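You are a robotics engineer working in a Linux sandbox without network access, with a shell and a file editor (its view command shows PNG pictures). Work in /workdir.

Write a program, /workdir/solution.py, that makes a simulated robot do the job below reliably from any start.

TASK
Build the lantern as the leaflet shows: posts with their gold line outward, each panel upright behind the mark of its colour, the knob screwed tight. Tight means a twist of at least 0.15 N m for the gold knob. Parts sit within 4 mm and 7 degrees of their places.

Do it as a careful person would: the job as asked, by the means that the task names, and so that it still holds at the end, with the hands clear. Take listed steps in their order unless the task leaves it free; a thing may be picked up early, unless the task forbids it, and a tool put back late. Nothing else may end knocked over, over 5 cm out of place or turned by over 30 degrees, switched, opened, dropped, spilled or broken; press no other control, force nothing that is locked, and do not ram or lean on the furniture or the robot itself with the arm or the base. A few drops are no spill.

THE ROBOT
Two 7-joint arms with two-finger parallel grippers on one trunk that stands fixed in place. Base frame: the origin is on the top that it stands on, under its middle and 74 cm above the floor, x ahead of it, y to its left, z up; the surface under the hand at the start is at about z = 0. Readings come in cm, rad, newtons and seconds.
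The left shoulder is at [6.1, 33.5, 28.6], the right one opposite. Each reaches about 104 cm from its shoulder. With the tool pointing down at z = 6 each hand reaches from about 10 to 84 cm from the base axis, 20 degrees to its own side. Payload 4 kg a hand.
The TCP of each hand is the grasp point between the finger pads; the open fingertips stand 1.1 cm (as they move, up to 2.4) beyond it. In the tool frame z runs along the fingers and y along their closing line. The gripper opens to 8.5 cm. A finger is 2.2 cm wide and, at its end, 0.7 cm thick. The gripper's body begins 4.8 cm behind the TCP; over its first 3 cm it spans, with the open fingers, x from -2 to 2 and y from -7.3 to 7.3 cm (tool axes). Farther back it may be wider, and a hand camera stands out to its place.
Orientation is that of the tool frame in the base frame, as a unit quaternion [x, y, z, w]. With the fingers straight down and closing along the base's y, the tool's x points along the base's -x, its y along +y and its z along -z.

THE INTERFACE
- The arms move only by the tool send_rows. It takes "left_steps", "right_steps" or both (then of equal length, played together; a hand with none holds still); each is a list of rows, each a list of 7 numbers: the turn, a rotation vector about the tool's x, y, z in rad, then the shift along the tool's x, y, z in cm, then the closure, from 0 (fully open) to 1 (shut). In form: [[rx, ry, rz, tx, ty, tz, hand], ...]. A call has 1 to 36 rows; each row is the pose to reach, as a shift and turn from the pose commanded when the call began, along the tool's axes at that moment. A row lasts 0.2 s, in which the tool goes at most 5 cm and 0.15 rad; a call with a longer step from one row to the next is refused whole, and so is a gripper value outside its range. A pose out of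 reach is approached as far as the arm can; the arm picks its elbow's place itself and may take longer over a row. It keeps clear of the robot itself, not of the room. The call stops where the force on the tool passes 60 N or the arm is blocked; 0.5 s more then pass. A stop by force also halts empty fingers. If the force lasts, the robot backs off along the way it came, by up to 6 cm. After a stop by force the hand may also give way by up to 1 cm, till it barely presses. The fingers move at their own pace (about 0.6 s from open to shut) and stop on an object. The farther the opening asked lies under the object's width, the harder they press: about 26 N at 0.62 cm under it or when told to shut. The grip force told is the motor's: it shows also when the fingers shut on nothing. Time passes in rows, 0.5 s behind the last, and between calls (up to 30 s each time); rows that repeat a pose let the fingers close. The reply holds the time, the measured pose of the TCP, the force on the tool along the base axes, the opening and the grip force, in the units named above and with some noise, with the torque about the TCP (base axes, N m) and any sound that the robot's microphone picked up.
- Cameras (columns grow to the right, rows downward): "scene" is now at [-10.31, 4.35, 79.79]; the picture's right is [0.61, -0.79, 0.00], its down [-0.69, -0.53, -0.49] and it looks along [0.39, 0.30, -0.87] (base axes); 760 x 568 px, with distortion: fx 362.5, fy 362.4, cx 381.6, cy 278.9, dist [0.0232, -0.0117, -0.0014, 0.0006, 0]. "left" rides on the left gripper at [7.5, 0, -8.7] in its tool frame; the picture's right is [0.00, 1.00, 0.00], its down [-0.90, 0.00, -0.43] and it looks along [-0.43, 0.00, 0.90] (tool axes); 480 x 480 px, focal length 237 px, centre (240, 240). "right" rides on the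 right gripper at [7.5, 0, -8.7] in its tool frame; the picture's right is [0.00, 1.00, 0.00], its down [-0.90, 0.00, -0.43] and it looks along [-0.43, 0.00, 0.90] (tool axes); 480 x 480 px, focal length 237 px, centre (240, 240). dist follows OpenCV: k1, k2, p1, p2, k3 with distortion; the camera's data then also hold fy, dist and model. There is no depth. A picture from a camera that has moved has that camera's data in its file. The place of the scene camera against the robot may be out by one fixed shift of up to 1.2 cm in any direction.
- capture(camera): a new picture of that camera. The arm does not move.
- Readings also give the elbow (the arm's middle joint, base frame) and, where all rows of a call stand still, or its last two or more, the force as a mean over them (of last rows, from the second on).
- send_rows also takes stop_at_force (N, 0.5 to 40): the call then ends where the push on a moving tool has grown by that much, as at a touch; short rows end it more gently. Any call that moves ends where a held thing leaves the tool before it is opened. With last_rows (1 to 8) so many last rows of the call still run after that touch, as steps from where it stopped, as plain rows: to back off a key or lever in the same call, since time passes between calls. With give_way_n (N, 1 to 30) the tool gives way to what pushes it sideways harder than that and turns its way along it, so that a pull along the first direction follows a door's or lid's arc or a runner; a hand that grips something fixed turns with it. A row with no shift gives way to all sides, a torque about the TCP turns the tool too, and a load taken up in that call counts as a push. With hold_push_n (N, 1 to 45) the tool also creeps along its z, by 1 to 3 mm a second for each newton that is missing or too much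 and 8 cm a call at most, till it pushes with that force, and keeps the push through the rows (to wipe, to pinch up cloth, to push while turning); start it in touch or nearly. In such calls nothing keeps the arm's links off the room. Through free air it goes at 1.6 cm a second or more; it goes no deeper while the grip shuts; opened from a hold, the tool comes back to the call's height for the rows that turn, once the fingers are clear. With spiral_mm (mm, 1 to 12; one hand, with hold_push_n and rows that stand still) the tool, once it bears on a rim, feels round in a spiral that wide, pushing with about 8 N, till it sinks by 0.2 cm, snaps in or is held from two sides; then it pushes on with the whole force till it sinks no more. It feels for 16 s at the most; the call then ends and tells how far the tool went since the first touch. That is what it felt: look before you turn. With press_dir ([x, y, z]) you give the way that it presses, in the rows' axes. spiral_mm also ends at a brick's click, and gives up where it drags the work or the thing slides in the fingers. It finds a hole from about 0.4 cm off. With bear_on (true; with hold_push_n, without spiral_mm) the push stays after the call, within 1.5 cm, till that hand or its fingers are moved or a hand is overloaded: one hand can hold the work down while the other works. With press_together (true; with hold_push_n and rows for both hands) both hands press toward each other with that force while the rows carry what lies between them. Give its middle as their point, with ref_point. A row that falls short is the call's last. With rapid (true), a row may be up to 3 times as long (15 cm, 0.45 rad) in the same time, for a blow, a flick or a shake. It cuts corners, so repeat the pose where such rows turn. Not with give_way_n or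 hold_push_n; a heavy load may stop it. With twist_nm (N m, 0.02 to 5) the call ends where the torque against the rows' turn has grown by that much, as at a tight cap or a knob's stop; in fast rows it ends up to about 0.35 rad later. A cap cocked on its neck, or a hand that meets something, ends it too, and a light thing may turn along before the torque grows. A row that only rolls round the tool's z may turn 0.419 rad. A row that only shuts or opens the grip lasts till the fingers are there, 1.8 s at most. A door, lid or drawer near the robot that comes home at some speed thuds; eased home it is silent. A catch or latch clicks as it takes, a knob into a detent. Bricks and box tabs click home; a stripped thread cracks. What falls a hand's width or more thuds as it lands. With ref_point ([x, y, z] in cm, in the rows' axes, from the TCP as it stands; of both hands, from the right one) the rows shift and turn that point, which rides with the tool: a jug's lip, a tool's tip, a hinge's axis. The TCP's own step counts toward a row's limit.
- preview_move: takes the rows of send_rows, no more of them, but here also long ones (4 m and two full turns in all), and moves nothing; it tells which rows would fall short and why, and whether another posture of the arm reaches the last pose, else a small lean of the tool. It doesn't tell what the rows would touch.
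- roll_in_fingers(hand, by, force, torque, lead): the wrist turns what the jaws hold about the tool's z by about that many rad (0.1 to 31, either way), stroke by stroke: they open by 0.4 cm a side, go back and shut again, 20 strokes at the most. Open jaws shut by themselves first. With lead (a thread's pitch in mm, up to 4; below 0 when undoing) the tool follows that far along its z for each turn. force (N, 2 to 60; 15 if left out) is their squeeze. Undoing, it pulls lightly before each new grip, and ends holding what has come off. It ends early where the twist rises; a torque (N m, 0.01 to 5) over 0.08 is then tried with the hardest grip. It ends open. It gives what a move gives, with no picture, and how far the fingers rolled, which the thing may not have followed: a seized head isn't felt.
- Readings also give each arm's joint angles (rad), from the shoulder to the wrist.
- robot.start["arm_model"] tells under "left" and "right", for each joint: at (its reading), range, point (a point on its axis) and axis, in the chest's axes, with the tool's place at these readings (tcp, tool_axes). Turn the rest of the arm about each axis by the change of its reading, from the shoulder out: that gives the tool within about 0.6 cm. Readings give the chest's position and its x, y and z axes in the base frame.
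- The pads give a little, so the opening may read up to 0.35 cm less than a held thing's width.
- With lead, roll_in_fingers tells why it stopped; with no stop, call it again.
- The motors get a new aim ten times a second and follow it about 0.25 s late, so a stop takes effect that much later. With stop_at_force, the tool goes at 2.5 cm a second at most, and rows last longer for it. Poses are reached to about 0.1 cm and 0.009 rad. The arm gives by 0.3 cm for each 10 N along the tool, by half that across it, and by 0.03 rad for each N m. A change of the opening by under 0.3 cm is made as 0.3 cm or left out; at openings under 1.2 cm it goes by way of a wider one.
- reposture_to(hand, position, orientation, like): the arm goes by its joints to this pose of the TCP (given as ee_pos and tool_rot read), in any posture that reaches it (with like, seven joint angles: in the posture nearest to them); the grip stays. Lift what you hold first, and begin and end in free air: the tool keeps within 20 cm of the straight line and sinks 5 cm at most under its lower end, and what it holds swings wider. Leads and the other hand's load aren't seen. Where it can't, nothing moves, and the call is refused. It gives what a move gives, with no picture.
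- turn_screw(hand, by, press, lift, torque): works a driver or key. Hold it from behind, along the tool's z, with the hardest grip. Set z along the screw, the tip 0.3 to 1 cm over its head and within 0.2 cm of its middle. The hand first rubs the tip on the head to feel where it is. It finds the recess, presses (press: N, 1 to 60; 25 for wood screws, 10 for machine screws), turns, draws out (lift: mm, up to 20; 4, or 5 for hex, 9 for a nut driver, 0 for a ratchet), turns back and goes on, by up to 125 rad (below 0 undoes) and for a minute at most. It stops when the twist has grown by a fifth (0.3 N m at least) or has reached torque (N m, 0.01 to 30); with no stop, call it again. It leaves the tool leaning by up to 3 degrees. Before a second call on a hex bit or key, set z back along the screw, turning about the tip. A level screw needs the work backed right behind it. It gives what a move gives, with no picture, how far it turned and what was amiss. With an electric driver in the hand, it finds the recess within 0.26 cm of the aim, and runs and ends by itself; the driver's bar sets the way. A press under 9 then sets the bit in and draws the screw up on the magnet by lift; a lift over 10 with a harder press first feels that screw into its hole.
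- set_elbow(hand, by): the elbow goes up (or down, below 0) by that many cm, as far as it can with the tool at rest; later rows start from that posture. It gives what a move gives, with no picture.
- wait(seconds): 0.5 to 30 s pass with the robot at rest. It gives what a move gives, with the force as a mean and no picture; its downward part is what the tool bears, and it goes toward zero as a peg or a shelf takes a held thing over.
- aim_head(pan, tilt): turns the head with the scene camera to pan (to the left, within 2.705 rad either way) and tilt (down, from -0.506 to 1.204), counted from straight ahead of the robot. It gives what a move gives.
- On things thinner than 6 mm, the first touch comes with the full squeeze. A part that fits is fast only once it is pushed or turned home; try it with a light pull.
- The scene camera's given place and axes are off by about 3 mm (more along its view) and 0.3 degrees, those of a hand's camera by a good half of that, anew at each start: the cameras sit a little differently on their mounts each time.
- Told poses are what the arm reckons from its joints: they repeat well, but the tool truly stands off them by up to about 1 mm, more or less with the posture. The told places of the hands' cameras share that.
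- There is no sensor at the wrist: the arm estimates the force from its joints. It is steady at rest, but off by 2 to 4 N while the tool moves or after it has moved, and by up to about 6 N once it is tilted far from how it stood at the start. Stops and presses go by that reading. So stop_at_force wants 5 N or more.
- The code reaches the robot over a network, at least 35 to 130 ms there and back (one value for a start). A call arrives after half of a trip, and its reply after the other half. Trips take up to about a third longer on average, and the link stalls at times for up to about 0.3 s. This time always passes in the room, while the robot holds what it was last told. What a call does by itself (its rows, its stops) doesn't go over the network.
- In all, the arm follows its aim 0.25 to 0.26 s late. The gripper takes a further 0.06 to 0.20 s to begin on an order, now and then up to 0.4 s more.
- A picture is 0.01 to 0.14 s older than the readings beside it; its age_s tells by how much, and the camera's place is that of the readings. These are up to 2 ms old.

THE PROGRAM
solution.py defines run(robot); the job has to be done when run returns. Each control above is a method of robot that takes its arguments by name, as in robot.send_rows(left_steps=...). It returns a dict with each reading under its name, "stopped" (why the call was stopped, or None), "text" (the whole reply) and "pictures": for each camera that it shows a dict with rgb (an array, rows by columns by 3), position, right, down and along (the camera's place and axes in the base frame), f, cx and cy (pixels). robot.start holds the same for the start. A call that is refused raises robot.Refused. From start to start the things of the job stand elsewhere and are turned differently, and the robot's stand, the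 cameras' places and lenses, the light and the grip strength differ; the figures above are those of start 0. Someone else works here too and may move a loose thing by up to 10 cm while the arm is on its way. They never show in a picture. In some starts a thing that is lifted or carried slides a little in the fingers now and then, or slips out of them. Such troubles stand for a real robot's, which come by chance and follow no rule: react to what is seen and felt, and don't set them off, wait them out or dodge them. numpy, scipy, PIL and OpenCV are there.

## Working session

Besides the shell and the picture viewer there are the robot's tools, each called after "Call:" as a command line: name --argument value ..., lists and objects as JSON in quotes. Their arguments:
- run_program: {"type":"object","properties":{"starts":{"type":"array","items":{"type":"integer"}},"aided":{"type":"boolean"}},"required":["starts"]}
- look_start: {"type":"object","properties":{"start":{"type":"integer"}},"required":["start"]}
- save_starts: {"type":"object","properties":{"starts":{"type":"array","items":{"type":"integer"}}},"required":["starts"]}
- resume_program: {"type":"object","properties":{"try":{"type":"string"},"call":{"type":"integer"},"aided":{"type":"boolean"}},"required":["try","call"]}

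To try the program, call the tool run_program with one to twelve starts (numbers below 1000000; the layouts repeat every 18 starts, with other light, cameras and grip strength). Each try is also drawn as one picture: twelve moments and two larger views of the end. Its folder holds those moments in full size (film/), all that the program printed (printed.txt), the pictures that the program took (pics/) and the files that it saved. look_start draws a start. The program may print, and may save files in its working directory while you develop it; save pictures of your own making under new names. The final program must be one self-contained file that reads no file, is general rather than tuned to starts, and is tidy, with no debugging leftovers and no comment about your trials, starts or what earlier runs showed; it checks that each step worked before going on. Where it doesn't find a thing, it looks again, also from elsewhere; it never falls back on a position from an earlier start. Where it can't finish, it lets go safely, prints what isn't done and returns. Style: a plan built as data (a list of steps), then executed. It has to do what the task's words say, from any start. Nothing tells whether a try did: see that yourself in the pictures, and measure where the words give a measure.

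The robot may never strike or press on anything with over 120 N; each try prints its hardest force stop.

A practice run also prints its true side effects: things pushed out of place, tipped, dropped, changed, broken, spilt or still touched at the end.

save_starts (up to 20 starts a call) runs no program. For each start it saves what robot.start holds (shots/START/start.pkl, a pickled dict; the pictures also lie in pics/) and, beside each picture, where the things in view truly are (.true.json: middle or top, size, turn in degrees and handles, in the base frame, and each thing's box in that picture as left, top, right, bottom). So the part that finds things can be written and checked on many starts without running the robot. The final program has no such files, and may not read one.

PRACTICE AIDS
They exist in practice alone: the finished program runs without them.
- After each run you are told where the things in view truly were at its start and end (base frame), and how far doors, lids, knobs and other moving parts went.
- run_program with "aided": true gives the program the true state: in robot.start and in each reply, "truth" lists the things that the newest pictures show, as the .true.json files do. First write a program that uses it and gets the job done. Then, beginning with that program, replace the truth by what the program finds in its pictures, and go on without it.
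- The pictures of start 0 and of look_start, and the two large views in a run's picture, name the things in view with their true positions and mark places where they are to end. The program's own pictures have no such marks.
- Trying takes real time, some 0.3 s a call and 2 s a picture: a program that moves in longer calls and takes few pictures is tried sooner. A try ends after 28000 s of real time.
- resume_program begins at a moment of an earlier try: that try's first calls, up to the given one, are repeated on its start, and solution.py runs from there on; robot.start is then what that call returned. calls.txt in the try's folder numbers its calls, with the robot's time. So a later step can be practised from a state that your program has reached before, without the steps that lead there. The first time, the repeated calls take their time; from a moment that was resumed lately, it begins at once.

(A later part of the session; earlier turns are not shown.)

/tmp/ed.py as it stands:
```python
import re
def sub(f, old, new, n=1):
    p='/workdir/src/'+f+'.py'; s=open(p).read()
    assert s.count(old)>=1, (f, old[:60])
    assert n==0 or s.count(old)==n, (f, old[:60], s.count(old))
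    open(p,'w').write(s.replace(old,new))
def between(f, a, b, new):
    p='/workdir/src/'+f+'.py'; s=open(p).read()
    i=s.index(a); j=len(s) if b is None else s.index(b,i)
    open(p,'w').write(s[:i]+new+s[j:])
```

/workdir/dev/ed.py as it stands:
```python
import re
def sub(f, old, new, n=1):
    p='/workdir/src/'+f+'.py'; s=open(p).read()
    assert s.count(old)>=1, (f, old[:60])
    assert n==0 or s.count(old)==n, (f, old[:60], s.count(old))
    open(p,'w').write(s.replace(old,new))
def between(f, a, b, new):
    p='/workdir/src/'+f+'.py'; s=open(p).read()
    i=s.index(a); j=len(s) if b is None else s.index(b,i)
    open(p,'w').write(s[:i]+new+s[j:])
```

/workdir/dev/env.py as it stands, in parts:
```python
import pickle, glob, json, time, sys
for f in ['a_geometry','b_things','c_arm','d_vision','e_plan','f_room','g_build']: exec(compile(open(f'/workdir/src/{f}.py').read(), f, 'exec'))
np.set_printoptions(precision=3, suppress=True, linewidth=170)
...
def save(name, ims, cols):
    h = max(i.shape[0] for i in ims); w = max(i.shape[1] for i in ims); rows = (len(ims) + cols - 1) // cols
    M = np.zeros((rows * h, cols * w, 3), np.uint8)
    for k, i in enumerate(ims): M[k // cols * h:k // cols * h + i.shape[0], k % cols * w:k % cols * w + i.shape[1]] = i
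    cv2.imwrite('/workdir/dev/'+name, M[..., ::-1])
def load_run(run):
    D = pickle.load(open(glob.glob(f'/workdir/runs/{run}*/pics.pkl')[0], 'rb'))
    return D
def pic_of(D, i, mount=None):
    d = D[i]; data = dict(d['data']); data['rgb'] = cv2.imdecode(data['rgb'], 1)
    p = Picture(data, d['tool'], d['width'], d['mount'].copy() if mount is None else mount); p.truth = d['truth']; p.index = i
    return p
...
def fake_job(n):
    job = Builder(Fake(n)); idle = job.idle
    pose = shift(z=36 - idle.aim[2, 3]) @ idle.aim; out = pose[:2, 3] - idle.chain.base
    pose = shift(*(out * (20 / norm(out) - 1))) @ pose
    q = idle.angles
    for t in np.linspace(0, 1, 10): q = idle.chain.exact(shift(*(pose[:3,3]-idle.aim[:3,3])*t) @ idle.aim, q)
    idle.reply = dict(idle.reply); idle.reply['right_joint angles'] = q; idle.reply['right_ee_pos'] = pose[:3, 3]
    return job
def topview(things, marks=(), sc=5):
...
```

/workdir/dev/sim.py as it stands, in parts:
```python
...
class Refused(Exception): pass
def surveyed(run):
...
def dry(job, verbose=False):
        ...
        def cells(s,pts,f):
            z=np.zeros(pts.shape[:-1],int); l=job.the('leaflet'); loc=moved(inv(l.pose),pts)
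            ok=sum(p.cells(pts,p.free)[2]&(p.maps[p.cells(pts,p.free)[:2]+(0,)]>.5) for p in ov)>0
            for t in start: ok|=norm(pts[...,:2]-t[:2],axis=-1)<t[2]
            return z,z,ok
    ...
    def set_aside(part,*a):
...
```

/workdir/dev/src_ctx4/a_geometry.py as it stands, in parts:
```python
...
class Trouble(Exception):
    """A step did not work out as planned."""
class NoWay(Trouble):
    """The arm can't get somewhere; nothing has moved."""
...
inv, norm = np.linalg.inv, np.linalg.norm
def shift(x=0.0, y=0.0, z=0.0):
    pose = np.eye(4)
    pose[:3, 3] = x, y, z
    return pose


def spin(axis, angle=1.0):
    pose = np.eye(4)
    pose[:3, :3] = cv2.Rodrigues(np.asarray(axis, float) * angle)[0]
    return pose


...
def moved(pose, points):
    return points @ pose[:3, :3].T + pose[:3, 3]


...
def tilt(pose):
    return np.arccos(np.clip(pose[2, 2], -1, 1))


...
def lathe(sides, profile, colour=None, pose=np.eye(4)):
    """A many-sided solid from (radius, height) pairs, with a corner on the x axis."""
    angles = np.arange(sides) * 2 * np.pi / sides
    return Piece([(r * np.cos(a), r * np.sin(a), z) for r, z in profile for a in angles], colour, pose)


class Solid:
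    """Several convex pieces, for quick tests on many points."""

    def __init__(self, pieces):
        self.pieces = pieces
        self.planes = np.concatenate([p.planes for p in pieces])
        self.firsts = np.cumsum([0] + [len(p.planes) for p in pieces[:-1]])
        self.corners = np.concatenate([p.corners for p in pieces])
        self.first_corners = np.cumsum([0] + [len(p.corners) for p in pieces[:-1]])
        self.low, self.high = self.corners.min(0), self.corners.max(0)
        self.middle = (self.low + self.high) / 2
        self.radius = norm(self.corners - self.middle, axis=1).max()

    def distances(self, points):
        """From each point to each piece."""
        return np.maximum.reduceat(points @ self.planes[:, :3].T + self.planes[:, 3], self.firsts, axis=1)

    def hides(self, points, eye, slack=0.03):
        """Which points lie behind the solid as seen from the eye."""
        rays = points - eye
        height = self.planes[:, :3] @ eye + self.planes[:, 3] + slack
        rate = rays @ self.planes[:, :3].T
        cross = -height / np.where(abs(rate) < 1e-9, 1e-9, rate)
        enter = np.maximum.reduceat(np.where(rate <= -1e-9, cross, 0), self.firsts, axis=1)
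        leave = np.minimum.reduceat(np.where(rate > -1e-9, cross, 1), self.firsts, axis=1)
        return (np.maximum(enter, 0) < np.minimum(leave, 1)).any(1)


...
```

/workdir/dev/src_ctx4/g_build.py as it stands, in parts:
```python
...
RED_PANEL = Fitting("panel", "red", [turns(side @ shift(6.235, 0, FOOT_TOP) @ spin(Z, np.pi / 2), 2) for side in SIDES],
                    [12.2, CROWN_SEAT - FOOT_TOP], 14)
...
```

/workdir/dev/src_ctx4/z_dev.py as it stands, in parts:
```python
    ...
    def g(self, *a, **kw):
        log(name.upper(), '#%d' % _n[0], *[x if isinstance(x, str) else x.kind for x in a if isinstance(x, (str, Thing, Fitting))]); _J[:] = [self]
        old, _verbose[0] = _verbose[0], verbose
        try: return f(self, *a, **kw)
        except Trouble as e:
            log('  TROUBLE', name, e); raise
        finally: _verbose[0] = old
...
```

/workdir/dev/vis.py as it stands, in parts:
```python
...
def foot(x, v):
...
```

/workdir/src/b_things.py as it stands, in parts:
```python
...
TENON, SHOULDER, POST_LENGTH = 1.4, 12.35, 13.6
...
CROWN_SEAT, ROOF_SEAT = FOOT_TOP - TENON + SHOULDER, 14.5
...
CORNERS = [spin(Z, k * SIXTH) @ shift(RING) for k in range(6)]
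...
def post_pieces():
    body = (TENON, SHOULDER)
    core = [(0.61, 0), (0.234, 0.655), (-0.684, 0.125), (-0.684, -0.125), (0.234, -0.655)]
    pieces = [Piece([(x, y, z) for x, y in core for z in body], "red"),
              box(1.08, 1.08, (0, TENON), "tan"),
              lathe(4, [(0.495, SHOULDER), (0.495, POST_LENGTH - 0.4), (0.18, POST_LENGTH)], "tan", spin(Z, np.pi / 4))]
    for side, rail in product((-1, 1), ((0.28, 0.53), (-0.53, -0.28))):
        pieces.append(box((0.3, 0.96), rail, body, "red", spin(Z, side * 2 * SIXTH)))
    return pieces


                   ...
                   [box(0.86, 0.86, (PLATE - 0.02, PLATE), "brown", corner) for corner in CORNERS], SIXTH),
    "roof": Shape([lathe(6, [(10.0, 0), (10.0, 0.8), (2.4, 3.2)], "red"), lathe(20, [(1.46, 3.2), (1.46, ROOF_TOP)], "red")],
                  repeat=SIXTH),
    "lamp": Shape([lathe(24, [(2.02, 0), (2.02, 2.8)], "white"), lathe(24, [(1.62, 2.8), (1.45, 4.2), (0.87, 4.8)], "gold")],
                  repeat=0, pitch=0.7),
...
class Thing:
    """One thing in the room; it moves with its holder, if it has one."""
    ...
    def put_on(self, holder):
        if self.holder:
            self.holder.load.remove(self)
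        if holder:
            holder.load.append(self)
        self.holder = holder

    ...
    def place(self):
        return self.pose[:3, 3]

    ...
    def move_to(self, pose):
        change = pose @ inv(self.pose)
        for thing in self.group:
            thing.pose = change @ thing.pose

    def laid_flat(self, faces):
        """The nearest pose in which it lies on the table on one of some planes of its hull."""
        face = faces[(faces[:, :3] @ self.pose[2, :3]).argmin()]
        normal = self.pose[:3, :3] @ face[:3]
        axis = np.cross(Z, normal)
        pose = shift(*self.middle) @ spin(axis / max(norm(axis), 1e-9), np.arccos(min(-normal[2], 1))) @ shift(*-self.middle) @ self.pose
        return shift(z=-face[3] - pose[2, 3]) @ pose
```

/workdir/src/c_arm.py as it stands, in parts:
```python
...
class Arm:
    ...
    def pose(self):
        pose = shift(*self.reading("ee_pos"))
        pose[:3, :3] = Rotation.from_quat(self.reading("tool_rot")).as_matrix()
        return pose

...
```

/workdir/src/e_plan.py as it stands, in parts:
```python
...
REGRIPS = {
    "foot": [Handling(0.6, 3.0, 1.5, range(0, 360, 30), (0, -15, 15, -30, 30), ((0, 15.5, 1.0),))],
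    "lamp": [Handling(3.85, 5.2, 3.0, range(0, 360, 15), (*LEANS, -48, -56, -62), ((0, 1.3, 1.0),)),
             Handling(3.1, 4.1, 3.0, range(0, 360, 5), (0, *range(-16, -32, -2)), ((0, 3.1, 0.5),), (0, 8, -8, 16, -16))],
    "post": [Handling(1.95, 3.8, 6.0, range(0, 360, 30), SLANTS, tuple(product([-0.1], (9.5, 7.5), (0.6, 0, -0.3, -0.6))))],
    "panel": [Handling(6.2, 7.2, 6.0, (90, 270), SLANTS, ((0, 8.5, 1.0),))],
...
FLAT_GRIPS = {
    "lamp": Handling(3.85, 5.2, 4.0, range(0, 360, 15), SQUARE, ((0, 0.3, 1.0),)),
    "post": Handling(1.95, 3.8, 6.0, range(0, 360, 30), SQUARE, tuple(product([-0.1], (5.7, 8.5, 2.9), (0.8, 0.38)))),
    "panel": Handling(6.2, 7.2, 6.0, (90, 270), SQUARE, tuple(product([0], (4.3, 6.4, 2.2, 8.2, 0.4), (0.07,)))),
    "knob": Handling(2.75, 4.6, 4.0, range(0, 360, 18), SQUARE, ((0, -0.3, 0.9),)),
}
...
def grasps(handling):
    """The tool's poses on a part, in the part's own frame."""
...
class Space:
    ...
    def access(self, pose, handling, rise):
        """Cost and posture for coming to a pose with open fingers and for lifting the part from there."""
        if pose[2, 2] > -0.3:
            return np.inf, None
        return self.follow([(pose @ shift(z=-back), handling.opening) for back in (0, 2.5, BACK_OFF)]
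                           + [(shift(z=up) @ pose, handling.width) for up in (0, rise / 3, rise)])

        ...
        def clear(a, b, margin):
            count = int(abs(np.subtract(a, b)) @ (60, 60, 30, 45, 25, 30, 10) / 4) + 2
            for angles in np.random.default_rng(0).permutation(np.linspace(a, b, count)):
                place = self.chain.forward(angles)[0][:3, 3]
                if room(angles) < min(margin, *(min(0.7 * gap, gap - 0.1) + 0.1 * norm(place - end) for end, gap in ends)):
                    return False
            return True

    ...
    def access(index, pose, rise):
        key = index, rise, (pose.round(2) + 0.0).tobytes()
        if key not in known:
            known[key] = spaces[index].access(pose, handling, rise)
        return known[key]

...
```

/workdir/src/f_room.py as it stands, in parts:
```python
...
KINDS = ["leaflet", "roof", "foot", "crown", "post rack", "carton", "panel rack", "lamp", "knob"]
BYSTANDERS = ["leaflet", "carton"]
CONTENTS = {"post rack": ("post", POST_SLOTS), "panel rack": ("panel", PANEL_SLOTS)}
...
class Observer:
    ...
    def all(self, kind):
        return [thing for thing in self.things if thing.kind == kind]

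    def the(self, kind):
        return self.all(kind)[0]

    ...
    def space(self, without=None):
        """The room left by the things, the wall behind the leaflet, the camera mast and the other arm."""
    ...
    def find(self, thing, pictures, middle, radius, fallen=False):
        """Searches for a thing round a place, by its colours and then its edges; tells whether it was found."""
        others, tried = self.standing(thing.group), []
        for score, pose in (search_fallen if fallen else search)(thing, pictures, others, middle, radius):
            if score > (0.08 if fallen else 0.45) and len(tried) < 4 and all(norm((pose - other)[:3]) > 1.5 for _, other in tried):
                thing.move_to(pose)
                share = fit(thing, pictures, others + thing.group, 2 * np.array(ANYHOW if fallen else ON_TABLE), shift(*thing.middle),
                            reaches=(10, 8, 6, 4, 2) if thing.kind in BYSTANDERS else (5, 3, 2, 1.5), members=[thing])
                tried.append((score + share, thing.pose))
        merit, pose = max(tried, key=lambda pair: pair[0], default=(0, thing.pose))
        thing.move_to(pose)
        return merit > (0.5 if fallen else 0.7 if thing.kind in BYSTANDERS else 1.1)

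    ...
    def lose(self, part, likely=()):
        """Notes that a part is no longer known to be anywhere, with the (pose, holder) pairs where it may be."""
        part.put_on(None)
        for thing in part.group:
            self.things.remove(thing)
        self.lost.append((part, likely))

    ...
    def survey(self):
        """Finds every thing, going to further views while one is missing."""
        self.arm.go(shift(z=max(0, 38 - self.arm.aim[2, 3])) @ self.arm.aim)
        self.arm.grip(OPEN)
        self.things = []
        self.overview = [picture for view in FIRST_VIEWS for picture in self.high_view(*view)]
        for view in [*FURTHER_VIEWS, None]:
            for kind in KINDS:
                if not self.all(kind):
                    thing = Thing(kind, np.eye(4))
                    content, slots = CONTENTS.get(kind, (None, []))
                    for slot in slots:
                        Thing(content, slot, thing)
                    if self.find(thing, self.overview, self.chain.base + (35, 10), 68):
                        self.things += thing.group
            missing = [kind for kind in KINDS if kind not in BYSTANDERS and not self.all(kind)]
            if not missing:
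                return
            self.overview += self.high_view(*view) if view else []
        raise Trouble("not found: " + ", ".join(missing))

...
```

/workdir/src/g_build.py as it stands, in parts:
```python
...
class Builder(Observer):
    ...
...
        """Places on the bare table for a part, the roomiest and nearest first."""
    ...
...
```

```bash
        self.locate(part.holder, pictures)
        seat = part.pose
        share = fit(part, pictures, self.things, (0.1, 0.1, 0.3, 0.02, 0.02, 0.03))
        miss = unscrew(inv(seat) @ part.pose)
        part.move_to(seat)
        if share < 0.3 or norm(miss[:3]) > 0.4 or norm(miss[3:]) > 7 * DEG:
            self.lose(part, [(seat, part.holder)])
            raise Trouble(f"the {part.kind} does not sit in its place")

    # ---- moving a part to where it can be gripped well

    def bare_spots(self, part, radius, span):
        """Places on the bare table for a part, the roomiest and nearest first."""
        grid = np.array([xy for xy in product(range(-70, 71, 2), repeat=2) if span[0] <= np.hypot(*xy) <= span[1]]) + self.chain.base
        rooms = cKDTree(self.space(part).points[:, :2]).query(grid)[0] - radius
        disc = np.concatenate([tube((0, 0, 0), (0, 0, 0), r)[:12] for r in (radius / 2, radius + 2.5)])
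        points = disc + np.c_[grid, np.zeros(len(grid))][:, None]
        bare = norm(points[..., :2] - part.middle[:2], axis=-1) < part.shape.solid.radius + 2.5
        for picture in self.overview:
            v, u, seen = picture.cells(points, picture.free)
            bare |= seen & (picture.maps[v, u, 0] > 0.5)
        costs = np.where(bare.all(1) & (rooms > 1), norm(grid - part.place[:2], axis=1) / 5 - np.minimum(rooms, 10), np.inf)
        spots = []
        for i in np.argsort(costs):
            if len(spots) < 4 and costs[i] < costs.min() + 1 + self.variety and all(norm(grid[i] - spot) > 5 for spot in spots):
                spots.append(grid[i])
        return spots

    def stand_up(self, part, span):
        """A move that stands a part upright on a bare place or, if it is a panel, in its rack; with holder and descent."""
        if part.kind == "panel":
            holder, descent = self.the("panel rack"), INTO_RACK
            goals = [goal for slot in PANEL_SLOTS for goal in turns(holder.pose @ slot, 2)
                     if all(norm(goal[:3, 3] - panel.place) > 1 for panel in holder.load)]
        else:
            holder, descent = None, ON_TO_TOP
            spots = self.bare_spots(part, norm(part.shape.solid.corners[:, :2], axis=1).max(), span)
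            goals = [goal for spot in spots for goal in turns(shift(*spot) @ spin(Z, heading(part.pose)), 1 if part.kind == "foot" else 12)]
        options = (self.moves([part], [goals], handling, descent.drop) for handling in REGRIPS[part.kind])
        return next(((moves[0], holder, descent) for moves in options if moves), None)

    def lay_down(self, part, span):
        """A move that lays a fallen part so that it can be stood up; a panel goes on the post rack, its top jutting out."""
        solid, planes, pose = part.shape.solid, part.shape.hull.planes, part.pose
        flat = part.laid_flat(planes[abs(planes[:, 2]) < 0.01])
        flat = spin(Z, -np.arctan2(flat[1, 2], flat[0, 2])) @ shift(*-moved(flat, solid.middle)[:2]) @ flat
        if part.kind == "panel":
            beds = [side @ shift(POST_RACK[k % 2] / 2 - 1.8, 0, POST_RACK[2]) @ flat
                    for k, side in enumerate(turns(self.the("post rack").pose, 4))]
        else:
            beds = [side @ flat for spot in self.bare_spots(part, solid.radius + 2, (40, 56))[:2] for side in turns(shift(*spot), 6)]
        good = []
        for bed in beds:
            part.move_to(bed)
            good += [bed] if self.stand_up(part, span) else []
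        part.move_to(pose)
        moves = self.moves([part], [good], FLAT_GRIPS[part.kind], ON_TO_TOP.drop)
        return (moves[0], None, ON_TO_TOP) if moves else None

    def set_aside(self, part, span=(32, 55)):
        """Brings a part one move nearer to standing upright within easy reach; tells whether there is such a move."""
        for _ in range(3):
            plan = self.stand_up(part, span) or tilt(part.pose) > 0.3 and part.kind in FLAT_GRIPS and self.lay_down(part, span)
            if not plan:
                return False
            move, holder, descent = plan
            if self.approach(move):
                self.take(move, descent.drop)
                self.lower(move.goal, descent)
                self.let_go(move.goal, holder)
                if holder:
                    self.check_seated(part)
                elif part.kind != "post":
                    self.look_at(part)
                elif not self.examine(part):
                    self.lose(part)
                    raise Trouble("the post did not stay where it was put")
                return True
        raise Trouble(f"the {part.kind} keeps moving")

    def bring(self, fitting):
        """Takes the next loose part of a kind down into a free seat; gives the seat's pose."""
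        foot, descent = self.the("foot"), fitting.descent
        parts = [part for part in self.all(fitting.kind) if part.holder is not foot and part.colour == fitting.colour]
        taken = [inv(foot.pose) @ part.pose for part in foot.load if part.kind == fitting.kind]
        seats = [poses for poses, mark in zip(fitting.seats, self.marks)
                 if fitting.colour in (None, mark) and all(norm((poses[0] - pose)[:3, 3]) > 2 for pose in taken)]
        for _ in range(7):
            if any(self.set_aside(part) for part in parts if tilt(part.pose) > 0.3):
                continue
            moves = self.moves([part for part in parts if tilt(part.pose) <= 0.3],
                               [[shift(z=descent.fall) @ foot.pose @ pose for pose in poses] for poses in seats],
                               HANDLING[fitting.kind], descent.drop)
            if not moves and not any(self.set_aside(part) for part in parts if tilt(part.pose) <= 0.3):
                raise NoWay(f"no grip takes the {fitting.kind} off its place")
            if moves and self.approach(moves[0]):
                goal = inv(foot.pose) @ moves[0].goal
                self.take(moves[0], descent.drop)
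                if self.has_moved(foot):
                    self.travel(shift(z=descent.drop) @ foot.pose @ goal @ moves[0].grasp)
                    self.has_moved(foot)
                self.lower(foot.pose @ goal, descent)
                return shift(z=-descent.fall) @ foot.pose @ goal
        raise Trouble(f"the {fitting.kind} can't be taken up")

    def has_moved(self, thing):
        """Looks past the held part at a thing; as that hides much, only a clear change is believed."""
        before = thing.pose
        self.locate(thing, self.close_views([thing]))
        change = unscrew(inv(before) @ thing.pose)
        if norm(change[:3]) < 0.4 and norm(change[3:]) < 0.06:
            thing.move_to(before)
            return False
        return True

    # ---- the knob

    def roll(self, knob, by, torque):
        """Rolls the knob down its thread; tells whether it has met that torque."""
        met = self.arm.call("roll_in_fingers", None, hand=self.arm.side, by=by, force=15, lead=THREAD_PITCH_MM, torque=torque)
        self.arm.closure = 1 - self.arm.opening / OPEN
        sunk = self.arm.reply["fingers rolled"] / (2 * np.pi) * THREAD_PITCH_MM / 10
        knob.move_to(shift(z=max(KNOB_SEAT - knob.place[2], -sunk)) @ knob.pose)
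        return met

    def turn_home(self, move):
        """Gives the knob its last turn, bearing down on it so that the lantern stays put."""
        self.arm.grip(move.handling.opening)
        if self.arm.angles[6] > 0:
            self.arm.go(self.arm.aim @ spin(Z, -1.5))
        self.pinch(move)
        self.arm.rows([self.arm.aim @ spin(Z, LAST_TURN * part) for part in ramp(np.arange(24), 5, 20)], hold_push_n=9)
        self.arm.grip(move.handling.opening)

    # ---- getting over troubles

    def put_back(self):
        load = self.load
        above = shift(z=load.move.handling.rise) @ load.home @ load.move.grasp
        self.travel(above, self.chain.reach(above, load.move.pick_angles))
        self.lower(load.home, INTO_RACK if load.holder else ON_TO_TOP)
        self.let_go(load.home, load.holder)

    def free_hand(self):
        """Gets the hand high up with nothing in it."""
        if self.arm.held:
            with suppress(Slipped):
                self.back_out()
                self.put_back()
        if self.load:
            load, self.load = self.load, None
            load.part.move_to(self.arm.pose @ load.pose)
            foot = self.the("foot")
            seats = [foot.pose @ poses[0] for fitting in FITTINGS if fitting.kind == load.part.kind for poses in fitting.seats]
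            under = [shift(z=seat[2, 3] - load.move.goal[2, 3]) @ load.move.goal for seat in seats
                     if norm((seat - load.move.goal)[:2, 3]) < 0.5]
            self.lose(load.part, [(load.home, load.holder)] + [(seat, foot) for seat in under])
        self.back_out()
        with suppress(Trouble):
            self.withdraw()

    def recover(self):
        self.variety += 1
        self.free_hand()
        if self.things:
            self.look_again()

    def give_up(self):
        """Sets down whatever is still held, gently, and draws the hand back."""
        with suppress(Trouble):
            self.free_hand()
        with suppress(Trouble):
            if self.arm.held:
                self.arm.line(shift(z=-(self.arm.aim @ self.load.pose)[2, 3]) @ self.arm.aim, step=0.3, stop_at_force=7)
                self.let_go(self.arm.pose @ self.load.pose)
            self.withdraw()

    # ---- steps

    def position_foot(self):
        """Moves the foot by its rod if it stands too near the arm or too far from it to build on."""
        foot = self.the("foot")
        if not 25 < norm(foot.place[:2] - self.chain.base) < 62:
            self.look_again()
            if not self.set_aside(foot, (27, 60)):
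                raise NoWay("there is no room for the foot")

    def assemble(self, fitting, number=1):
        """Sees to it that so many parts of a kind sit in their seats."""
        foot = self.the("foot")
        while sum(part.kind == fitting.kind and part.colour == fitting.colour for part in foot.load) < number:
            seat = self.bring(fitting)
            part = self.load.part
            self.let_go(seat, foot)
            self.check_seated(part)

    def screw_knob(self, fitting):
        """Starts the knob on the rod's thread, runs it down, turns it tight and tries that it holds."""
        foot, knob = self.the("foot"), self.the("knob")
        if knob.holder is foot:
            moves = self.moves([knob], [[knob.pose]], HANDLING["knob"], 1)
            if not (moves and self.approach(moves[0])):
                raise Trouble("the knob can't be reached")
            move = moves[0]
        else:
            seat = self.bring(fitting)
            move = self.load.move
            self.hand_over(seat, foot)
        if not any(self.roll(knob, 4 * np.pi, SNUG_NM) for _ in range(6)):
            self.back_out()
            self.check_seated(knob)
            raise Trouble("the knob turns without getting tight")
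        self.turn_home(move)
        tight = self.roll(knob, 0.3, TIGHT_NM)
        self.back_out()
        knob.move_to(foot.pose @ shift(z=KNOB_SEAT))
        self.check_seated(knob)
        if not tight:
            raise Trouble("the knob is not tight yet")

    def withdraw(self):
        self.arm.go(shift(z=max(0, 34 - self.arm.aim[2, 3])) @ self.arm.aim)


# ---------------------------------------------------------------- the plan

# Seats are in the foot's frame. A panel is let go while the fingers at its edges are still above the posts.
LAMP = Fitting("lamp", None, [turns(shift(z=FOOT_TOP), 18)], Descent(20, ROD_TOP - FOOT_TOP, 1.5))
POST = Fitting("post", None, [[corner @ shift(z=FOOT_TOP - TENON)] for corner in CORNERS], Descent(5, TENON, 0.7))
RED_PANEL = Fitting("panel", "red", [turns(side @ shift(6.235, 0, FOOT_TOP) @ spin(Z, np.pi / 2), 2) for side in SIDES],
                    Descent(10, 8.2, 3.0, 4.0))
CREAM_PANEL = RED_PANEL._replace(colour="cream")
CROWN = Fitting("crown", None, [turns(shift(z=CROWN_SEAT), 6)], Descent(9.5, ROD_TOP - CROWN_SEAT, 0.4))
ROOF = Fitting("roof", None, [turns(shift(z=ROOF_SEAT), 6)], Descent(7.5, ROD_TOP - ROOF_SEAT, 0.6))
KNOB = Fitting("knob", None, [turns(shift(z=ROD_TOP), 12)], ON_TO_TOP)
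FITTINGS = [LAMP, POST, RED_PANEL, CROWN, ROOF, KNOB]

Step = namedtuple("Step", "name action arguments", defaults=[()])
PLAN = [
    Step("park the right arm", Builder.park_idle_arm),
    Step("find the parts", Builder.survey),
    Step("read the foot's marks", Builder.read_foot),
    Step("read the posts' gold lines", Builder.read_posts),
    Step("read the panels' colours", Builder.read_panels),
    Step("put the lamp over the rod", Builder.assemble, [LAMP]),
    Step("have the foot within easy reach", Builder.position_foot),
    *(Step(f"set post {n}", Builder.assemble, [POST, n]) for n in range(1, 7)),
    *(Step(f"slide in red panel {n}", Builder.assemble, [RED_PANEL, n]) for n in range(1, 4)),
    *(Step(f"slide in cream panel {n}", Builder.assemble, [CREAM_PANEL, n]) for n in range(1, 4)),
    Step("put on the crown", Builder.assemble, [CROWN]),
    Step("put on the roof", Builder.assemble, [ROOF]),
    Step("screw the knob tight", Builder.screw_knob, [KNOB]),
    Step("take the hand clear", Builder.withdraw),
]
TRIES = 6


def carry_out(builder, step):
    """Does one step, getting over its troubles; tells whether it worked."""
    for attempt in range(TRIES):
        try:
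            if attempt:
                builder.recover()
            step.action(builder, *step.arguments)
            builder.variety = 0
            return True
        except Trouble as trouble:
            print(f"{step.name}: {trouble}")
    return False


def run(robot):
    builder = Builder(robot)
    for index, step in enumerate(PLAN):
        if not carry_out(builder, step):
            builder.give_up()
            print("Not done:", "; ".join(rest.name for rest in PLAN[index:]))
            return
    print("The lantern is built.")
EOF
python - <<'EOF'
p='/workdir/dev/sim.py'; s=open(p).read()
s=s.replace("for n in ('look_at','locate','close_views','check_seated','measure_load'): setattr(job,n,lambda *a,**k:None)","for n in ('look_at','locate','close_views','check_seated','measure_load'): setattr(job,n,lambda *a,**k:None)\n    job.examine=lambda p: True")
s=s.replace("job.run_down=lambda *a: setattr(job,'way_out',arm.aim@shift(z=-7)) or True; job.turn_tight=lambda m: grip(4.6) or True","job.roll=lambda *a: True; job.turn_home=lambda m: grip(4.6)")
s=s.replace("was=part.place.copy(); _s(part,*a); out.append('[ASIDE %s by %.0f]'%(part.kind,norm(part.place-was)))","was=part.place.copy(); n=len(out); r=_s(part,*a); out[n:]=out[n:][-1:]; out.append('[ASIDE %s %s by %.0f tilt %.0f]'%(part.kind,r,norm(part.place-was),np.degrees(tilt(part.pose)))); return r")
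s=s.replace("def grip(w): arm.reply['left_gripper_width']=w","def grip(w): arm.reply['left_gripper_width']=w; arm.held=0")
s=s.replace("setq(q,p)\n        return False","setq(q,p)\n            if o.get('stop_at_force')==7 and job.load and (p@job.load.pose)[2,3]<job.load.move.goal[2,3]: return True\n        return False")
s=s.replace("if i is not None and n!=0:","if i is not None:")
open(p,'w').write(s)
EOF
time python dev/sim.py 021_start4 021_start5 021_start11 021_start2 2>&1 | tail -20
```

```text
021_start4 r=48 22s 65 33 34 la4@40 po2@-18 po3@-18 po3@-18 po3@-10 po4@-18 po4@18 pa4@10 pa5@18 pa5@-18 pa7@25 pa7@32 pa9@40 cr2@0 ro2@12 kn2@0
021_start5 r=59 21s 65 34 40 la4@40 po3@-10 po3@-18 po3@-18 po3@-18 po4@-10 po5@0 pa3@-10 pa3@10 pa3@10 pa5@25 pa6@25 pa6@25 cr3@-12 ro3@12 [ASIDE knob False by 0 tilt 90] <<screw the knob tight: no grip takes the knob off its place>> [ASIDE knob False by 0 tilt 90] <<screw the knob tight: no grip takes the knob off its place>> [ASIDE knob False by 0 tilt 90] <<screw the knob tight: no grip takes the knob off its place>>
021_start11 r=55 28s 67 34 34 la6@40 po2@-18 po3@-18 po3@-18 po3@-10 po4@0 po4@-10 pa4@-10 pa5@25 pa5@10 pa7@-25 pa7@32 pa9@40 cr3@-24 ro2@12 [ASIDE knob False by 0 tilt 90] <<screw the knob tight: no grip takes the knob off its place>> [ASIDE knob False by 0 tilt 90] <<screw the knob tight: no grip takes the knob off its place>> [ASIDE knob False by 0 tilt 90] <<screw the knob tight: no grip takes the knob off its place>>
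021_start2 r=50 20s 67 36 34 la4@40 po3@-18 po3@-18 po3@-10 po3@-18 po4@-18 po4@18 pa3@18 pa4@-18 pa5@25 pa5@32 pa6@-18 pa7@32 cr2@0 ro2@0 kn5@-45 [ASIDE knob True by 4 tilt 0] kn2@0
real	1m35.987s
user	1m41.191s
sys	0m0.672s
```

```bash
cd /workdir; cat > dev/t15.py <<'EOF'
import sys; a=sys.argv; sys.argv=a[:1]
exec(open('/workdir/dev/sim.py').read())
for run in a[1:]:
    job=surveyed(run); out,st=dry(job); k=job.the('knob'); print(run,k.pose.round(2),norm(k.place[:2]-job.chain.base))
    sp=job.space(k)
    h=FLAT_GRIPS['knob']
    ok=[g for g in grasps(h) if sp.access(k.pose@g.pose,h,h.rise)[1] is not None]; print('flat picks',len(ok))
    h=REGRIPS['knob'][0]
    ok=[g for g in grasps(h) if sp.access(k.pose@g.pose,h,h.rise)[1] is not None]; print('stand picks',len(ok))
    planes=k.shape.hull.planes; flat=k.laid_flat(planes[abs(planes[:,2])<.01]); print(flat.round(2))
    print(job.bare_spots(k,4,(40,56)))
    print(job.lay_down(k,(32,55)))
EOF
python dev/t15.py 021_start4 021_start5 2>&1 | cut -c1-200 | head -60; grep -n "SCREW" -A4 runs/021_start4/log.txt | head
```

```text
021_start4 [[ 1.   -0.01 -0.   38.85]
 [ 0.01  1.    0.   62.25]
 [-0.    0.    1.   -0.  ]
 [ 0.    0.    0.    1.  ]] 43.97957485182121
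flat picks 0
stand picks 46
[[ 0.97  0.15  0.17 38.58]
 [ 0.16  0.03 -0.99 63.88]
 [-0.16  0.99 -0.    1.35]
 [ 0.    0.    0.    1.  ]]
[array([38.  , 63.01])]
None
021_start5 [[-0.   -0.65 -0.76 -9.93]
 [ 0.   -0.76  0.65  0.51]
 [-1.   -0.    0.    1.33]
 [ 0.    0.    0.    1.  ]] 36.17794231335095
flat picks 0
stand picks 0
[[-0.1  -0.64 -0.76 -9.93]
 [-0.12 -0.75  0.65  0.51]
 [-0.99  0.16  0.    1.35]
 [ 0.    0.    0.    1.  ]]
[array([-32.017,  -6.999])]
None
390:SCREW_KNOB #893 knob
391- moves knob ['1.9@0'] q [-0.72 0.71 0.00 1.87 0.00 0.56 2.29] [-0.24 0.46 0.00 1.52 0.00 1.15 1.27] 0.1s
392-  fit knob [218, 219] share 0.42 d [-0.07 -0.06 -0.00] [0 -0 -1] z -0.00 TRUE-est [0.66 0.64 -0.35] yaw 0.0 tilt 90
393-  search knob 0.76 [38.7 61.6 1.3]
394-  fit knob [218, 219] share 0.87 d [0.00 0.30 -0.07] [187 0 -0] z 1.33 TRUE-est [0.05 -0.09 -0.03] yaw -0.0 tilt 90
--
410:SCREW_KNOB #916 knob
411- moves knob [] q 0.0s
412-SET_ASIDE #916 knob
413- moves knob [] q 0.0s
```

```bash
cd /workdir; for s in 4 5 11; do grep -n "knob" runs/021_start$s/log.txt | cut -c1-170 | head -12; echo; done; python - <<'EOF'
exec(open('/workdir/dev/env.py').read())
for s in (5,11):
    D=load_run('021_start%d'%s); print({(tuple(t['centre']),t['tilt']) for d in D for t in d['truth'] if 'knob' in t['name']})
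D=load_run('021_start5'); save('o.png',[pic_of(D,i).rgb.astype(np.uint8)[::1,::1] for i in (0,1,5,6)],4)
EOF
```

```text
38:  search knob 0.75 [40.5 62.5 1.3]
39:  fit knob [4, 5, 6] share 0.47 d [0.00 0.06 -0.14] [-109 0 0] z 1.33 TRUE-est [0.56 0.42 -0.03] yaw 0.0 tilt 90
40:  fit knob [4, 5, 6] share 0.51 d [-0.08 -0.12 0.00] [0 0 9] z 0.00 TRUE-est [0.75 0.55 -0.35] yaw 0.0 tilt 90
41:  fit knob [4, 5, 6] share 0.27 d [-0.00 0.57 0.17] [8 0 -0] z 1.33 TRUE-est [-39.61 -32.88 -0.03] yaw 0.0 tilt 90
42:  fit knob [4, 5, 6] share 0.26 d [0.00 -0.54 0.10] [3 0 -0] z 1.33 TRUE-est [-38.37 -34.09 -0.03] yaw 0.0 tilt 90
292:  fit knob [154, 155, 156] share 0.57 d [0.15 -0.05 -0.00] [0 -0 -0] z -0.00 TRUE-est [0.60 0.60 -0.35] yaw -0.0 tilt 90
377:  fit knob [207, 208, 209] share 0.54 d [0.01 0.01 0.00] [0 -0 -1] z -0.00 TRUE-est [0.59 0.59 -0.35] yaw 0.0 tilt 90
390:SCREW_KNOB #893 knob
391: moves knob ['1.9@0'] q [-0.72 0.71 0.00 1.87 0.00 0.56 2.29] [-0.24 0.46 0.00 1.52 0.00 1.15 1.27] 0.1s
392:  fit knob [218, 219] share 0.42 d [-0.07 -0.06 -0.00] [0 -0 -1] z -0.00 TRUE-est [0.66 0.64 -0.35] yaw 0.0 tilt 90
393:  search knob 0.76 [38.7 61.6 1.3]
394:  fit knob [218, 219] share 0.87 d [0.00 0.30 -0.07] [187 0 -0] z 1.33 TRUE-est [0.05 -0.09 -0.03] yaw -0.0 tilt 90

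38:  search knob 0.68 [45.2 55.3 1.3]
39:  fit knob [4, 5, 6] share 0.54 d [0.00 0.20 -0.03] [-63 -0 0] z 1.33 
40:  fit knob [4, 5, 6] share 0.59 d [0.00 -0.03 0.03] [-12 0 0] z 1.33 
41:  fit knob [4, 5, 6] share 0.46 d [0.00 -0.04 0.03] [-19 0 0] z 1.33 
42:  fit knob [4, 5, 6] share 0.71 d [0.00 0.27 0.58] [-22 0 0] z 1.33 
260:  fit knob [149, 150, 151] share 0.68 d [0.00 -0.22 -0.06] [1 0 -0] z 1.33 
279:SCREW_KNOB #646 knob
280: moves knob [] q 0.0s
281:SET_ASIDE #646 knob
282: moves knob [] q 0.0s
283:  TROUBLE set_aside no grip takes the knob off its place
284:  TROUBLE screw_knob no grip takes the knob off its place

38:  search knob 0.71 [40.5 56.6 1.3]
39:  fit knob [4, 5, 6] share 0.41 d [0.00 -0.42 -0.05] [-170 0 0] z 1.33 TRUE-est [0.56 -0.38 -0.03] yaw 0.0 tilt 90
40:  fit knob [4, 5, 6] share 0.46 d [-0.03 0.17 -0.00] [-0 -0 12] z 0.00 TRUE-est [-0.07 -0.46 -0.35] yaw 0.0 tilt 90
41:  fit knob [4, 5, 6] share 0.40 d [0.00 0.24 -0.11] [41 -0 -0] z 1.33 TRUE-est [0.22 -0.53 -0.03] yaw 0.0 tilt 90
42:  fit knob [4, 5, 6] share 0.72 d [0.00 0.20 -0.27] [105 0 -0] z 1.33 TRUE-est [-0.21 -0.04 -0.03] yaw 0.0 tilt 90
227:  fit knob [134, 135, 136] share 0.77 d [0.00 -0.14 -0.15] [2 0 -0] z 1.33 TRUE-est [-0.00 0.01 -0.03] yaw -0.0 tilt 90
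246:  fit knob [146, 147, 148] share 0.81 d [0.00 0.01 0.02] [1 -0 -0] z 1.33 TRUE-est [-0.03 0.01 -0.03] yaw -0.0 tilt 90
264:  fit knob [158, 159, 160] share 0.79 d [0.00 -0.01 -0.03] [2 0 -0] z 1.33 TRUE-est [0.01 0.01 -0.03] yaw 0.0 tilt 90
302:  fit knob [182, 183, 184] share 0.74 d [0.00 -0.02 0.01] [0 0 -0] z 1.33 TRUE-est [0.01 0.03 -0.03] yaw 0.0 tilt 90
304:SCREW_KNOB #694 knob
305: moves knob [] q 0.0s
306:SET_ASIDE #694 knob

set()
{((39.5, 56.1, 1.3), 90)}
```

View /workdir/dev/o.png

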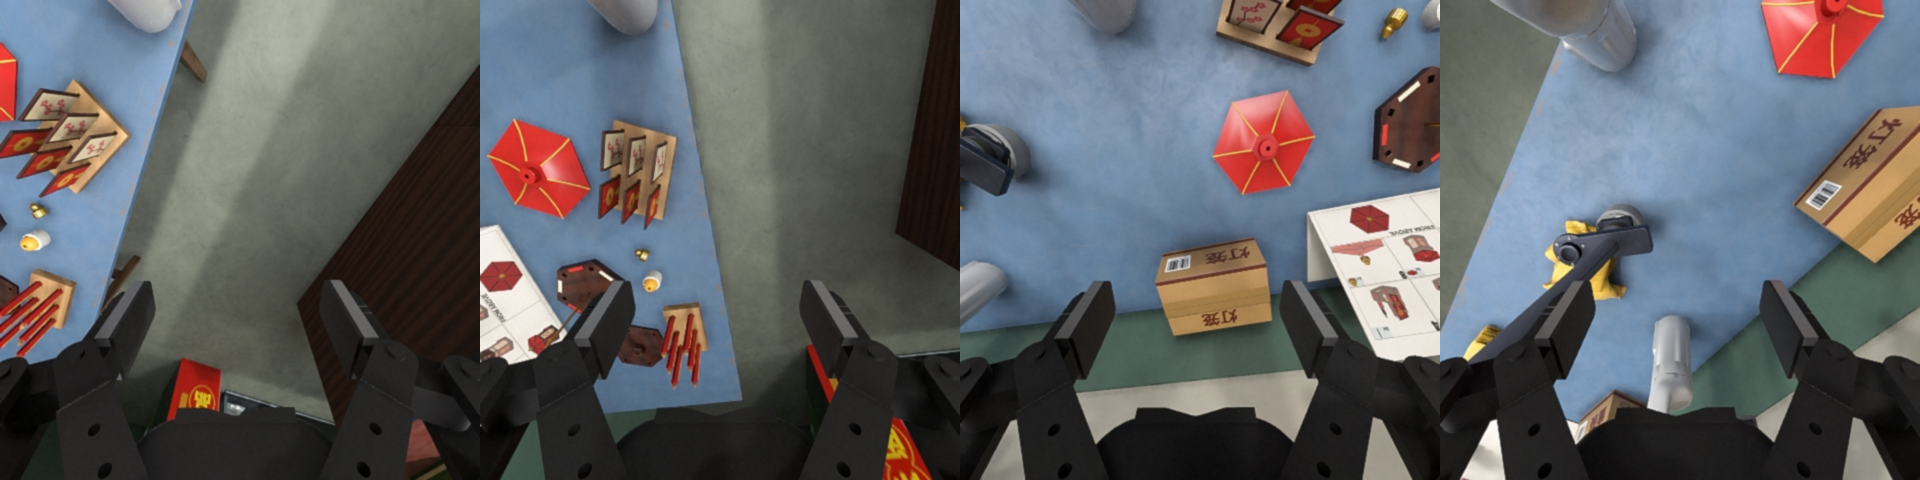

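```bash
cd /workdir; cat > dev/t10.py <<'EOF'
exec(open('/workdir/dev/env.py').read())
_fit=fit; L=[]; S=[]
def fit(thing,*a,**k):
    sc=min(S,key=lambda s:norm(s[1]-thing.pose))[0]; r=_fit(thing,*a,**k); L.append('%.2f+%.2f@%.0f,%.0f%s'%(sc,r,*thing.place[:2],'L' if tilt(thing.pose)>1 else '')); return r
_search=search
def search(*a):
    r=_search(*a); S[:]=r; return r
for run in sys.argv[2:]:
    D=load_run(run); n=int(run.split('start')[1])
    job=fake_job(n%18); P=[pic_of(D,i,job.mount) for i in range(7)]
    t0=time.time(); out=[]
    for kind in KINDS:
        thing=Thing(kind,np.eye(4)); content,slots=CONTENTS.get(kind,(None,[]))
        for slot in slots: Thing(content,slot,thing)
        L.clear(); ok=job.find(thing,P,job.chain.base+(35,10),68)
        if ok: job.things+=thing.group
        if kind in sys.argv[1] or not ok: out.append('%s%s %s'%(kind,'' if ok else ' NO',' '.join(L)))
    print(run[-3:],' | '.join(out),flush=True)
EOF
(python dev/t10.py knob 020_start0 020_start7 020_start9 020_start12 021_start1 021_start10 021_start11 021_start13 > dev/o1.txt &  python dev/t10.py knob 021_start14 021_start15 021_start16 021_start2 021_start4 021_start5 021_start6 021_start8 > dev/o2.txt; wait); cat dev/o1.txt dev/o2.txt
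```

```text
rt0 knob 0.78+0.76@5,50 0.71+0.41@5,49L 0.70+0.51@4,51L 0.68+0.53@6,51L
rt7 knob 0.81+0.86@45,66 0.75+0.55@45,66L 0.74+0.53@45,65L 0.72+0.49@45,65L
rt9 knob 0.77+0.63@44,65 0.77+0.53@46,65L 0.74+0.52@45,66L 0.67+0.61@-10,0L
t12 knob 0.80+0.78@35,54L 0.74+0.54@34,54 0.67+0.52@34,56L 0.66+0.49@33,56L
rt1 knob 0.81+0.79@36,60 0.76+0.43@37,59L 0.76+0.48@36,60L 0.72+0.51@34,60L
t10 knob 0.77+0.56@35,53L 0.75+0.57@35,54L 0.72+0.50@34,53 0.45+0.30@72,98L
t11 knob 0.71+0.41@40,57L 0.70+0.46@40,57 0.69+0.39@39,55L 0.69+0.73@38,57L
t13 knob 0.80+0.79@34,58 0.74+0.39@34,58L 0.45+0.34@82,95L 0.45+0.25@81,97L
t14 knob 0.81+0.80@36,60 0.76+0.45@36,60L 0.71+0.52@35,60L 0.45+0.26@83,94L
t15 knob 0.80+0.80@49,67 0.79+0.56@49,67L 0.67+0.54@-12,1L 0.67+0.67@-10,1L
t16 knob 0.80+0.87@38,60 0.75+0.43@39,59L 0.74+0.57@39,60L 0.45+0.25@84,89L
rt2 knob 0.83+0.73@37,55L 0.73+0.60@36,56 0.69+0.48@34,56L 0.68+0.45@36,55L
rt4 knob 0.75+0.50@41,62L 0.73+0.51@39,62 0.45+0.27@81,95L 0.45+0.25@78,99L
rt5 knob 0.68+0.54@45,55L 0.68+0.60@-10,1L 0.66+0.46@46,57L 0.66+0.69@-10,0L
rt6 knob 0.66+0.59@32,54L 0.64+0.51@31,55 0.57+0.49@31,56L 0.45+0.30@81,94L
rt8 knob 0.81+0.86@37,60 0.76+0.46@38,60L 0.74+0.39@38,61L 0.45+0.26@80,94L
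```

```bash
cd /workdir; cat > /tmp/e2.py <<'EOF'
exec(open('/workdir/dev/ed.py').read())
sub('f_room','''                    if self.find(thing, self.overview, self.chain.base + (35, 10), 68):
''','''                    areas = [(foot.place, 35) for foot in self.all("foot") if kind in SMALL] + [(self.chain.base + (35, 10), 68)]
                    if any(self.find(thing, self.overview, *area) for area in areas):
''')
sub('f_room','''BYSTANDERS = ["leaflet", "carton"]''','''BYSTANDERS, SMALL = ["leaflet", "carton"], ["lamp", "knob"]''')
sub('f_room','len(tried) < 4','len(tried) < 6')
sub('g_build','''                raise NoWay(f"no grip takes the {fitting.kind} off its place")
''','''                self.lose(parts[0], [(parts[0].pose, parts[0].holder)])
                raise Trouble(f"no grip takes the {fitting.kind} off its place")
''')
EOF
python /tmp/e2.py; python dev/t15.py 021_start11 2>&1 | cut -c1-200 | head -60; python - <<'EOF'
import sys; sys.argv=['x']
exec(open('/workdir/dev/sim.py').read().split("if __name__")[0])
job=surveyed('021_start11'); save('o.png',[topview(job.things)],1)
EOF
```

```text
021_start11 [[ 0.    0.48  0.88 38.26]
 [-0.    0.88 -0.48 56.93]
 [-1.    0.    0.    1.33]
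 [ 0.    0.    0.    1.  ]] 40.176429325928936
flat picks 2
stand picks 0
[[ 0.07  0.47  0.88 38.26]
 [ 0.14  0.87 -0.48 56.93]
 [-0.99  0.16  0.    1.35]
 [ 0.    0.    0.    1.  ]]
[array([37.983, 57.001])]
None
```

View /workdir/dev/o.png

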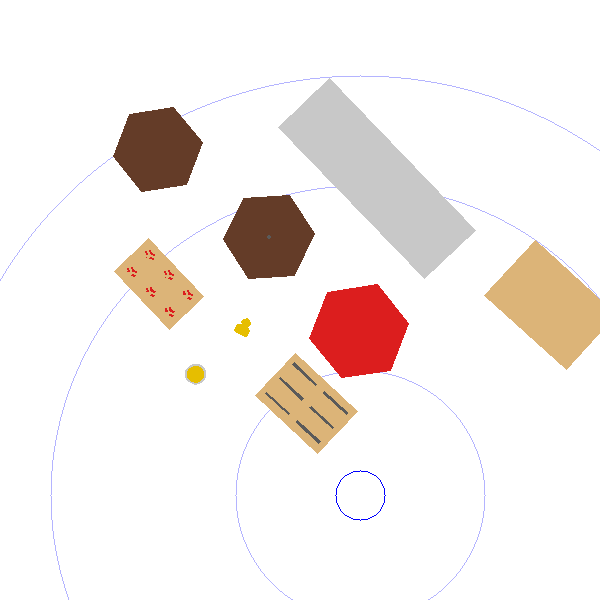

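```bash
cd /workdir; cat > /tmp/e3.py <<'EOF'
exec(open('/workdir/dev/ed.py').read())
sub('a_geometry','''class Solid:''','''def rounded(sides, profile, colour):
    """A nearly round solid, with a face across the x axis."""
    return lathe(sides, profile, colour, spin(Z, np.pi / sides))


class Solid:''')
sub('b_things','lathe(24,','rounded(24,',0)
sub('b_things','lathe(20,','rounded(20,',0)
sub('b_things','lathe(4, [(0.495, SHOULDER), (0.495, POST_LENGTH - 0.4), (0.18, POST_LENGTH)], "tan", spin(Z, np.pi / 4))','rounded(4, [(0.495, SHOULDER), (0.495, POST_LENGTH - 0.4), (0.18, POST_LENGTH)], "tan")')
sub('a_geometry','''"""A nearly round solid, with a face across the x axis."""''','''"""A many-sided solid with a face across the x axis."""''')
EOF
python /tmp/e3.py; cat > dev/sim2.py <<'EOF'
# kinematic dry run of recoveries: a part lies on the table near its home
import sys; a=sys.argv; sys.argv=a[:1]
exec(open('/workdir/dev/sim.py').read())
kind=a[1]; rng=np.random.default_rng(1)
for run in a[2:]:
  for rep in range(3):
    job=surveyed(run); out,st=dry(job); foot=job.the('foot')
    if kind in('panel','knob'):
        for p,c in zip(job.all('post'),CORNERS): p.move_to(foot.pose@c@shift(z=.6)); p.put_on(foot)
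    if kind!='lamp': job.the('lamp').move_to(foot.pose@shift(z=2)); job.the('lamp').put_on(foot)
    if kind=='knob':
        for p,c in zip(job.all('panel'),RED_PANEL.seats): p.move_to(foot.pose@c[0]); p.put_on(foot)
        for k,z in (('crown',CROWN_SEAT),('roof',ROOF_SEAT)): job.the(k).move_to(foot.pose@shift(z=z)); job.the(k).put_on(foot)
    part=job.all(kind)[rng.integers(len(job.all(kind)))]; home=part.place.copy(); part.put_on(None); sp=job.space(part)
    for _ in range(500):
        part.move_to(shift(*(home[:2]+rng.normal(size=2)*7),5)@spin(Z,rng.random()*6.3)@spin(X,np.pi/2)@spin(Z,rng.random()*6.3*(kind!='panel')))
        pl=part.shape.hull.planes; part.move_to(part.laid_flat(pl[abs(pl[:,2])<.01]))
        pts=moved(part.pose,part.shape.skin)*(1,1,0)
        if cKDTree(sp.points[:,:2]).query(pts[:,:2])[0].min()>1 and all(job.overview[0].cells(pts[None],None)[2][0]): break
    t0=time.time(); gap=cKDTree(sp.points[:,:2]).query(pts[:,:2])[0].min()
    try:
        for _ in range(3):
            if tilt(part.pose)<.3 or not job.set_aside(part): break
    except Trouble as e: out.append(str(e))
    print(run[-3:],'r %.0f gap %.1f %.0fs'%(norm(pts.mean(0)[:2]-job.chain.base),gap,time.time()-t0),*out,flush=True)
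EOF
R="021_start1 021_start11 021_start5 021_start8 020_start0 020_start7"
(timeout 560 python dev/sim2.py post $R > dev/o1.txt 2>&1 & timeout 560 python dev/sim2.py panel $R > dev/o2.txt 2>&1; wait); cat dev/o1.txt dev/o2.txt | cut -c1-200
```

```text
rt1 r 53 gap 1.1 4s po4@65 [ASIDE post True by 8 tilt 0]
rt1 r 87 gap 4.2 0s [ASIDE post False by 0 tilt 90]
rt1 r 54 gap 2.3 2s po3@65 [ASIDE post True by 7 tilt 0]
t11 r 68 gap 1.4 3s po4@65 [ASIDE post True by 37 tilt 0]
t11 r 60 gap 2.8 0s [ASIDE post False by 0 tilt 90]
t11 r 70 gap 2.5 0s [ASIDE post False by 0 tilt 90]
rt5 r 51 gap 4.0 3s po3@65 [ASIDE post True by 8 tilt 0]
rt5 r 102 gap 15.4 9s po2@-55 [ASIDE post False by 0 tilt 90]
rt5 r 54 gap 1.3 2s po3@-65 [ASIDE post True by 11 tilt 0]
rt8 r 50 gap 2.0 2s po2@65 [ASIDE post True by 3 tilt 0]
rt8 r 76 gap 4.0 0s [ASIDE post False by 0 tilt 90]
rt8 r 67 gap 4.4 2s po3@55 [ASIDE post True by 18 tilt 0]
rt0 r 30 gap 2.6 12s po5@-90 [ASIDE post True by 27 tilt 90] po7@-65 [ASIDE post True by 7 tilt 0]
rt0 r 54 gap 6.0 8s po5@-65 [ASIDE post False by 0 tilt 90]
rt0 r 21 gap 1.5 2s po5@65 [ASIDE post True by 30 tilt 0]
rt7 r 65 gap 4.9 0s [ASIDE post False by 0 tilt 90]
rt7 r 54 gap 1.4 2s po3@65 [ASIDE post True by 5 tilt 0]
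rt7 r 68 gap 1.5 0s [ASIDE post False by 0 tilt 90]
rt1 r 12 gap 2.7 1s pa9@45 [ASIDE panel False by 0 tilt 90]
rt1 r 15 gap 3.0 1s pa5@45 [ASIDE panel False by 0 tilt 90]
rt1 r 14 gap 4.0 1s pa9@45 [ASIDE panel False by 0 tilt 90]
t11 r 35 gap 1.2 2s pa7@-90 [ASIDE panel True by 28 tilt 90] pa4@35 [ASIDE panel True by 34 tilt 0]
t11 r 13 gap 1.8 0s pa6@65 [ASIDE panel False by 0 tilt 90]
t11 r 13 gap 4.6 1s pa6@35 [ASIDE panel False by 0 tilt 90]
rt5 r 17 gap 2.6 1s pa7@45 [ASIDE panel False by 0 tilt 90]
rt5 r 13 gap 1.4 1s pa7@45 [ASIDE panel False by 0 tilt 90]
rt5 r 23 gap 6.1 1s pa7@45 [ASIDE panel False by 0 tilt 90]
rt8 r 38 gap 1.3 2s pa10@90 [ASIDE panel True by 40 tilt 90] pa4@65 [ASIDE panel True by 33 tilt 0]
rt8 r 45 gap 2.5 2s pa8@-90 [ASIDE panel True by 36 tilt 90] pa6@35 [ASIDE panel True by 42 tilt 0]
rt8 r 11 gap 2.6 1s pa6@35 [ASIDE panel False by 0 tilt 90]
rt0 r 33 gap 1.7 11s pa10@-90 [ASIDE panel True by 59 tilt 90] pa10@-45 there is no clear way for the arm
rt0 r 34 gap 1.3 3s pa10@-90 [ASIDE panel True by 62 tilt 90] pa6@65 [ASIDE panel True by 55 tilt 0]
rt0 r 9 gap 0.0 1s pa10@45 [ASIDE panel False by 0 tilt 90]
rt7 r 12 gap 1.0 0s pa8@45 [ASIDE panel False by 0 tilt 90]
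rt7 r 36 gap 1.1 4s pa11@90 [ASIDE panel True by 40 tilt 90] pa4@55 [ASIDE panel True by 35 tilt 0]
rt7 r 13 gap 2.0 1s pa4@55 [ASIDE panel False by 0 tilt 90]
```

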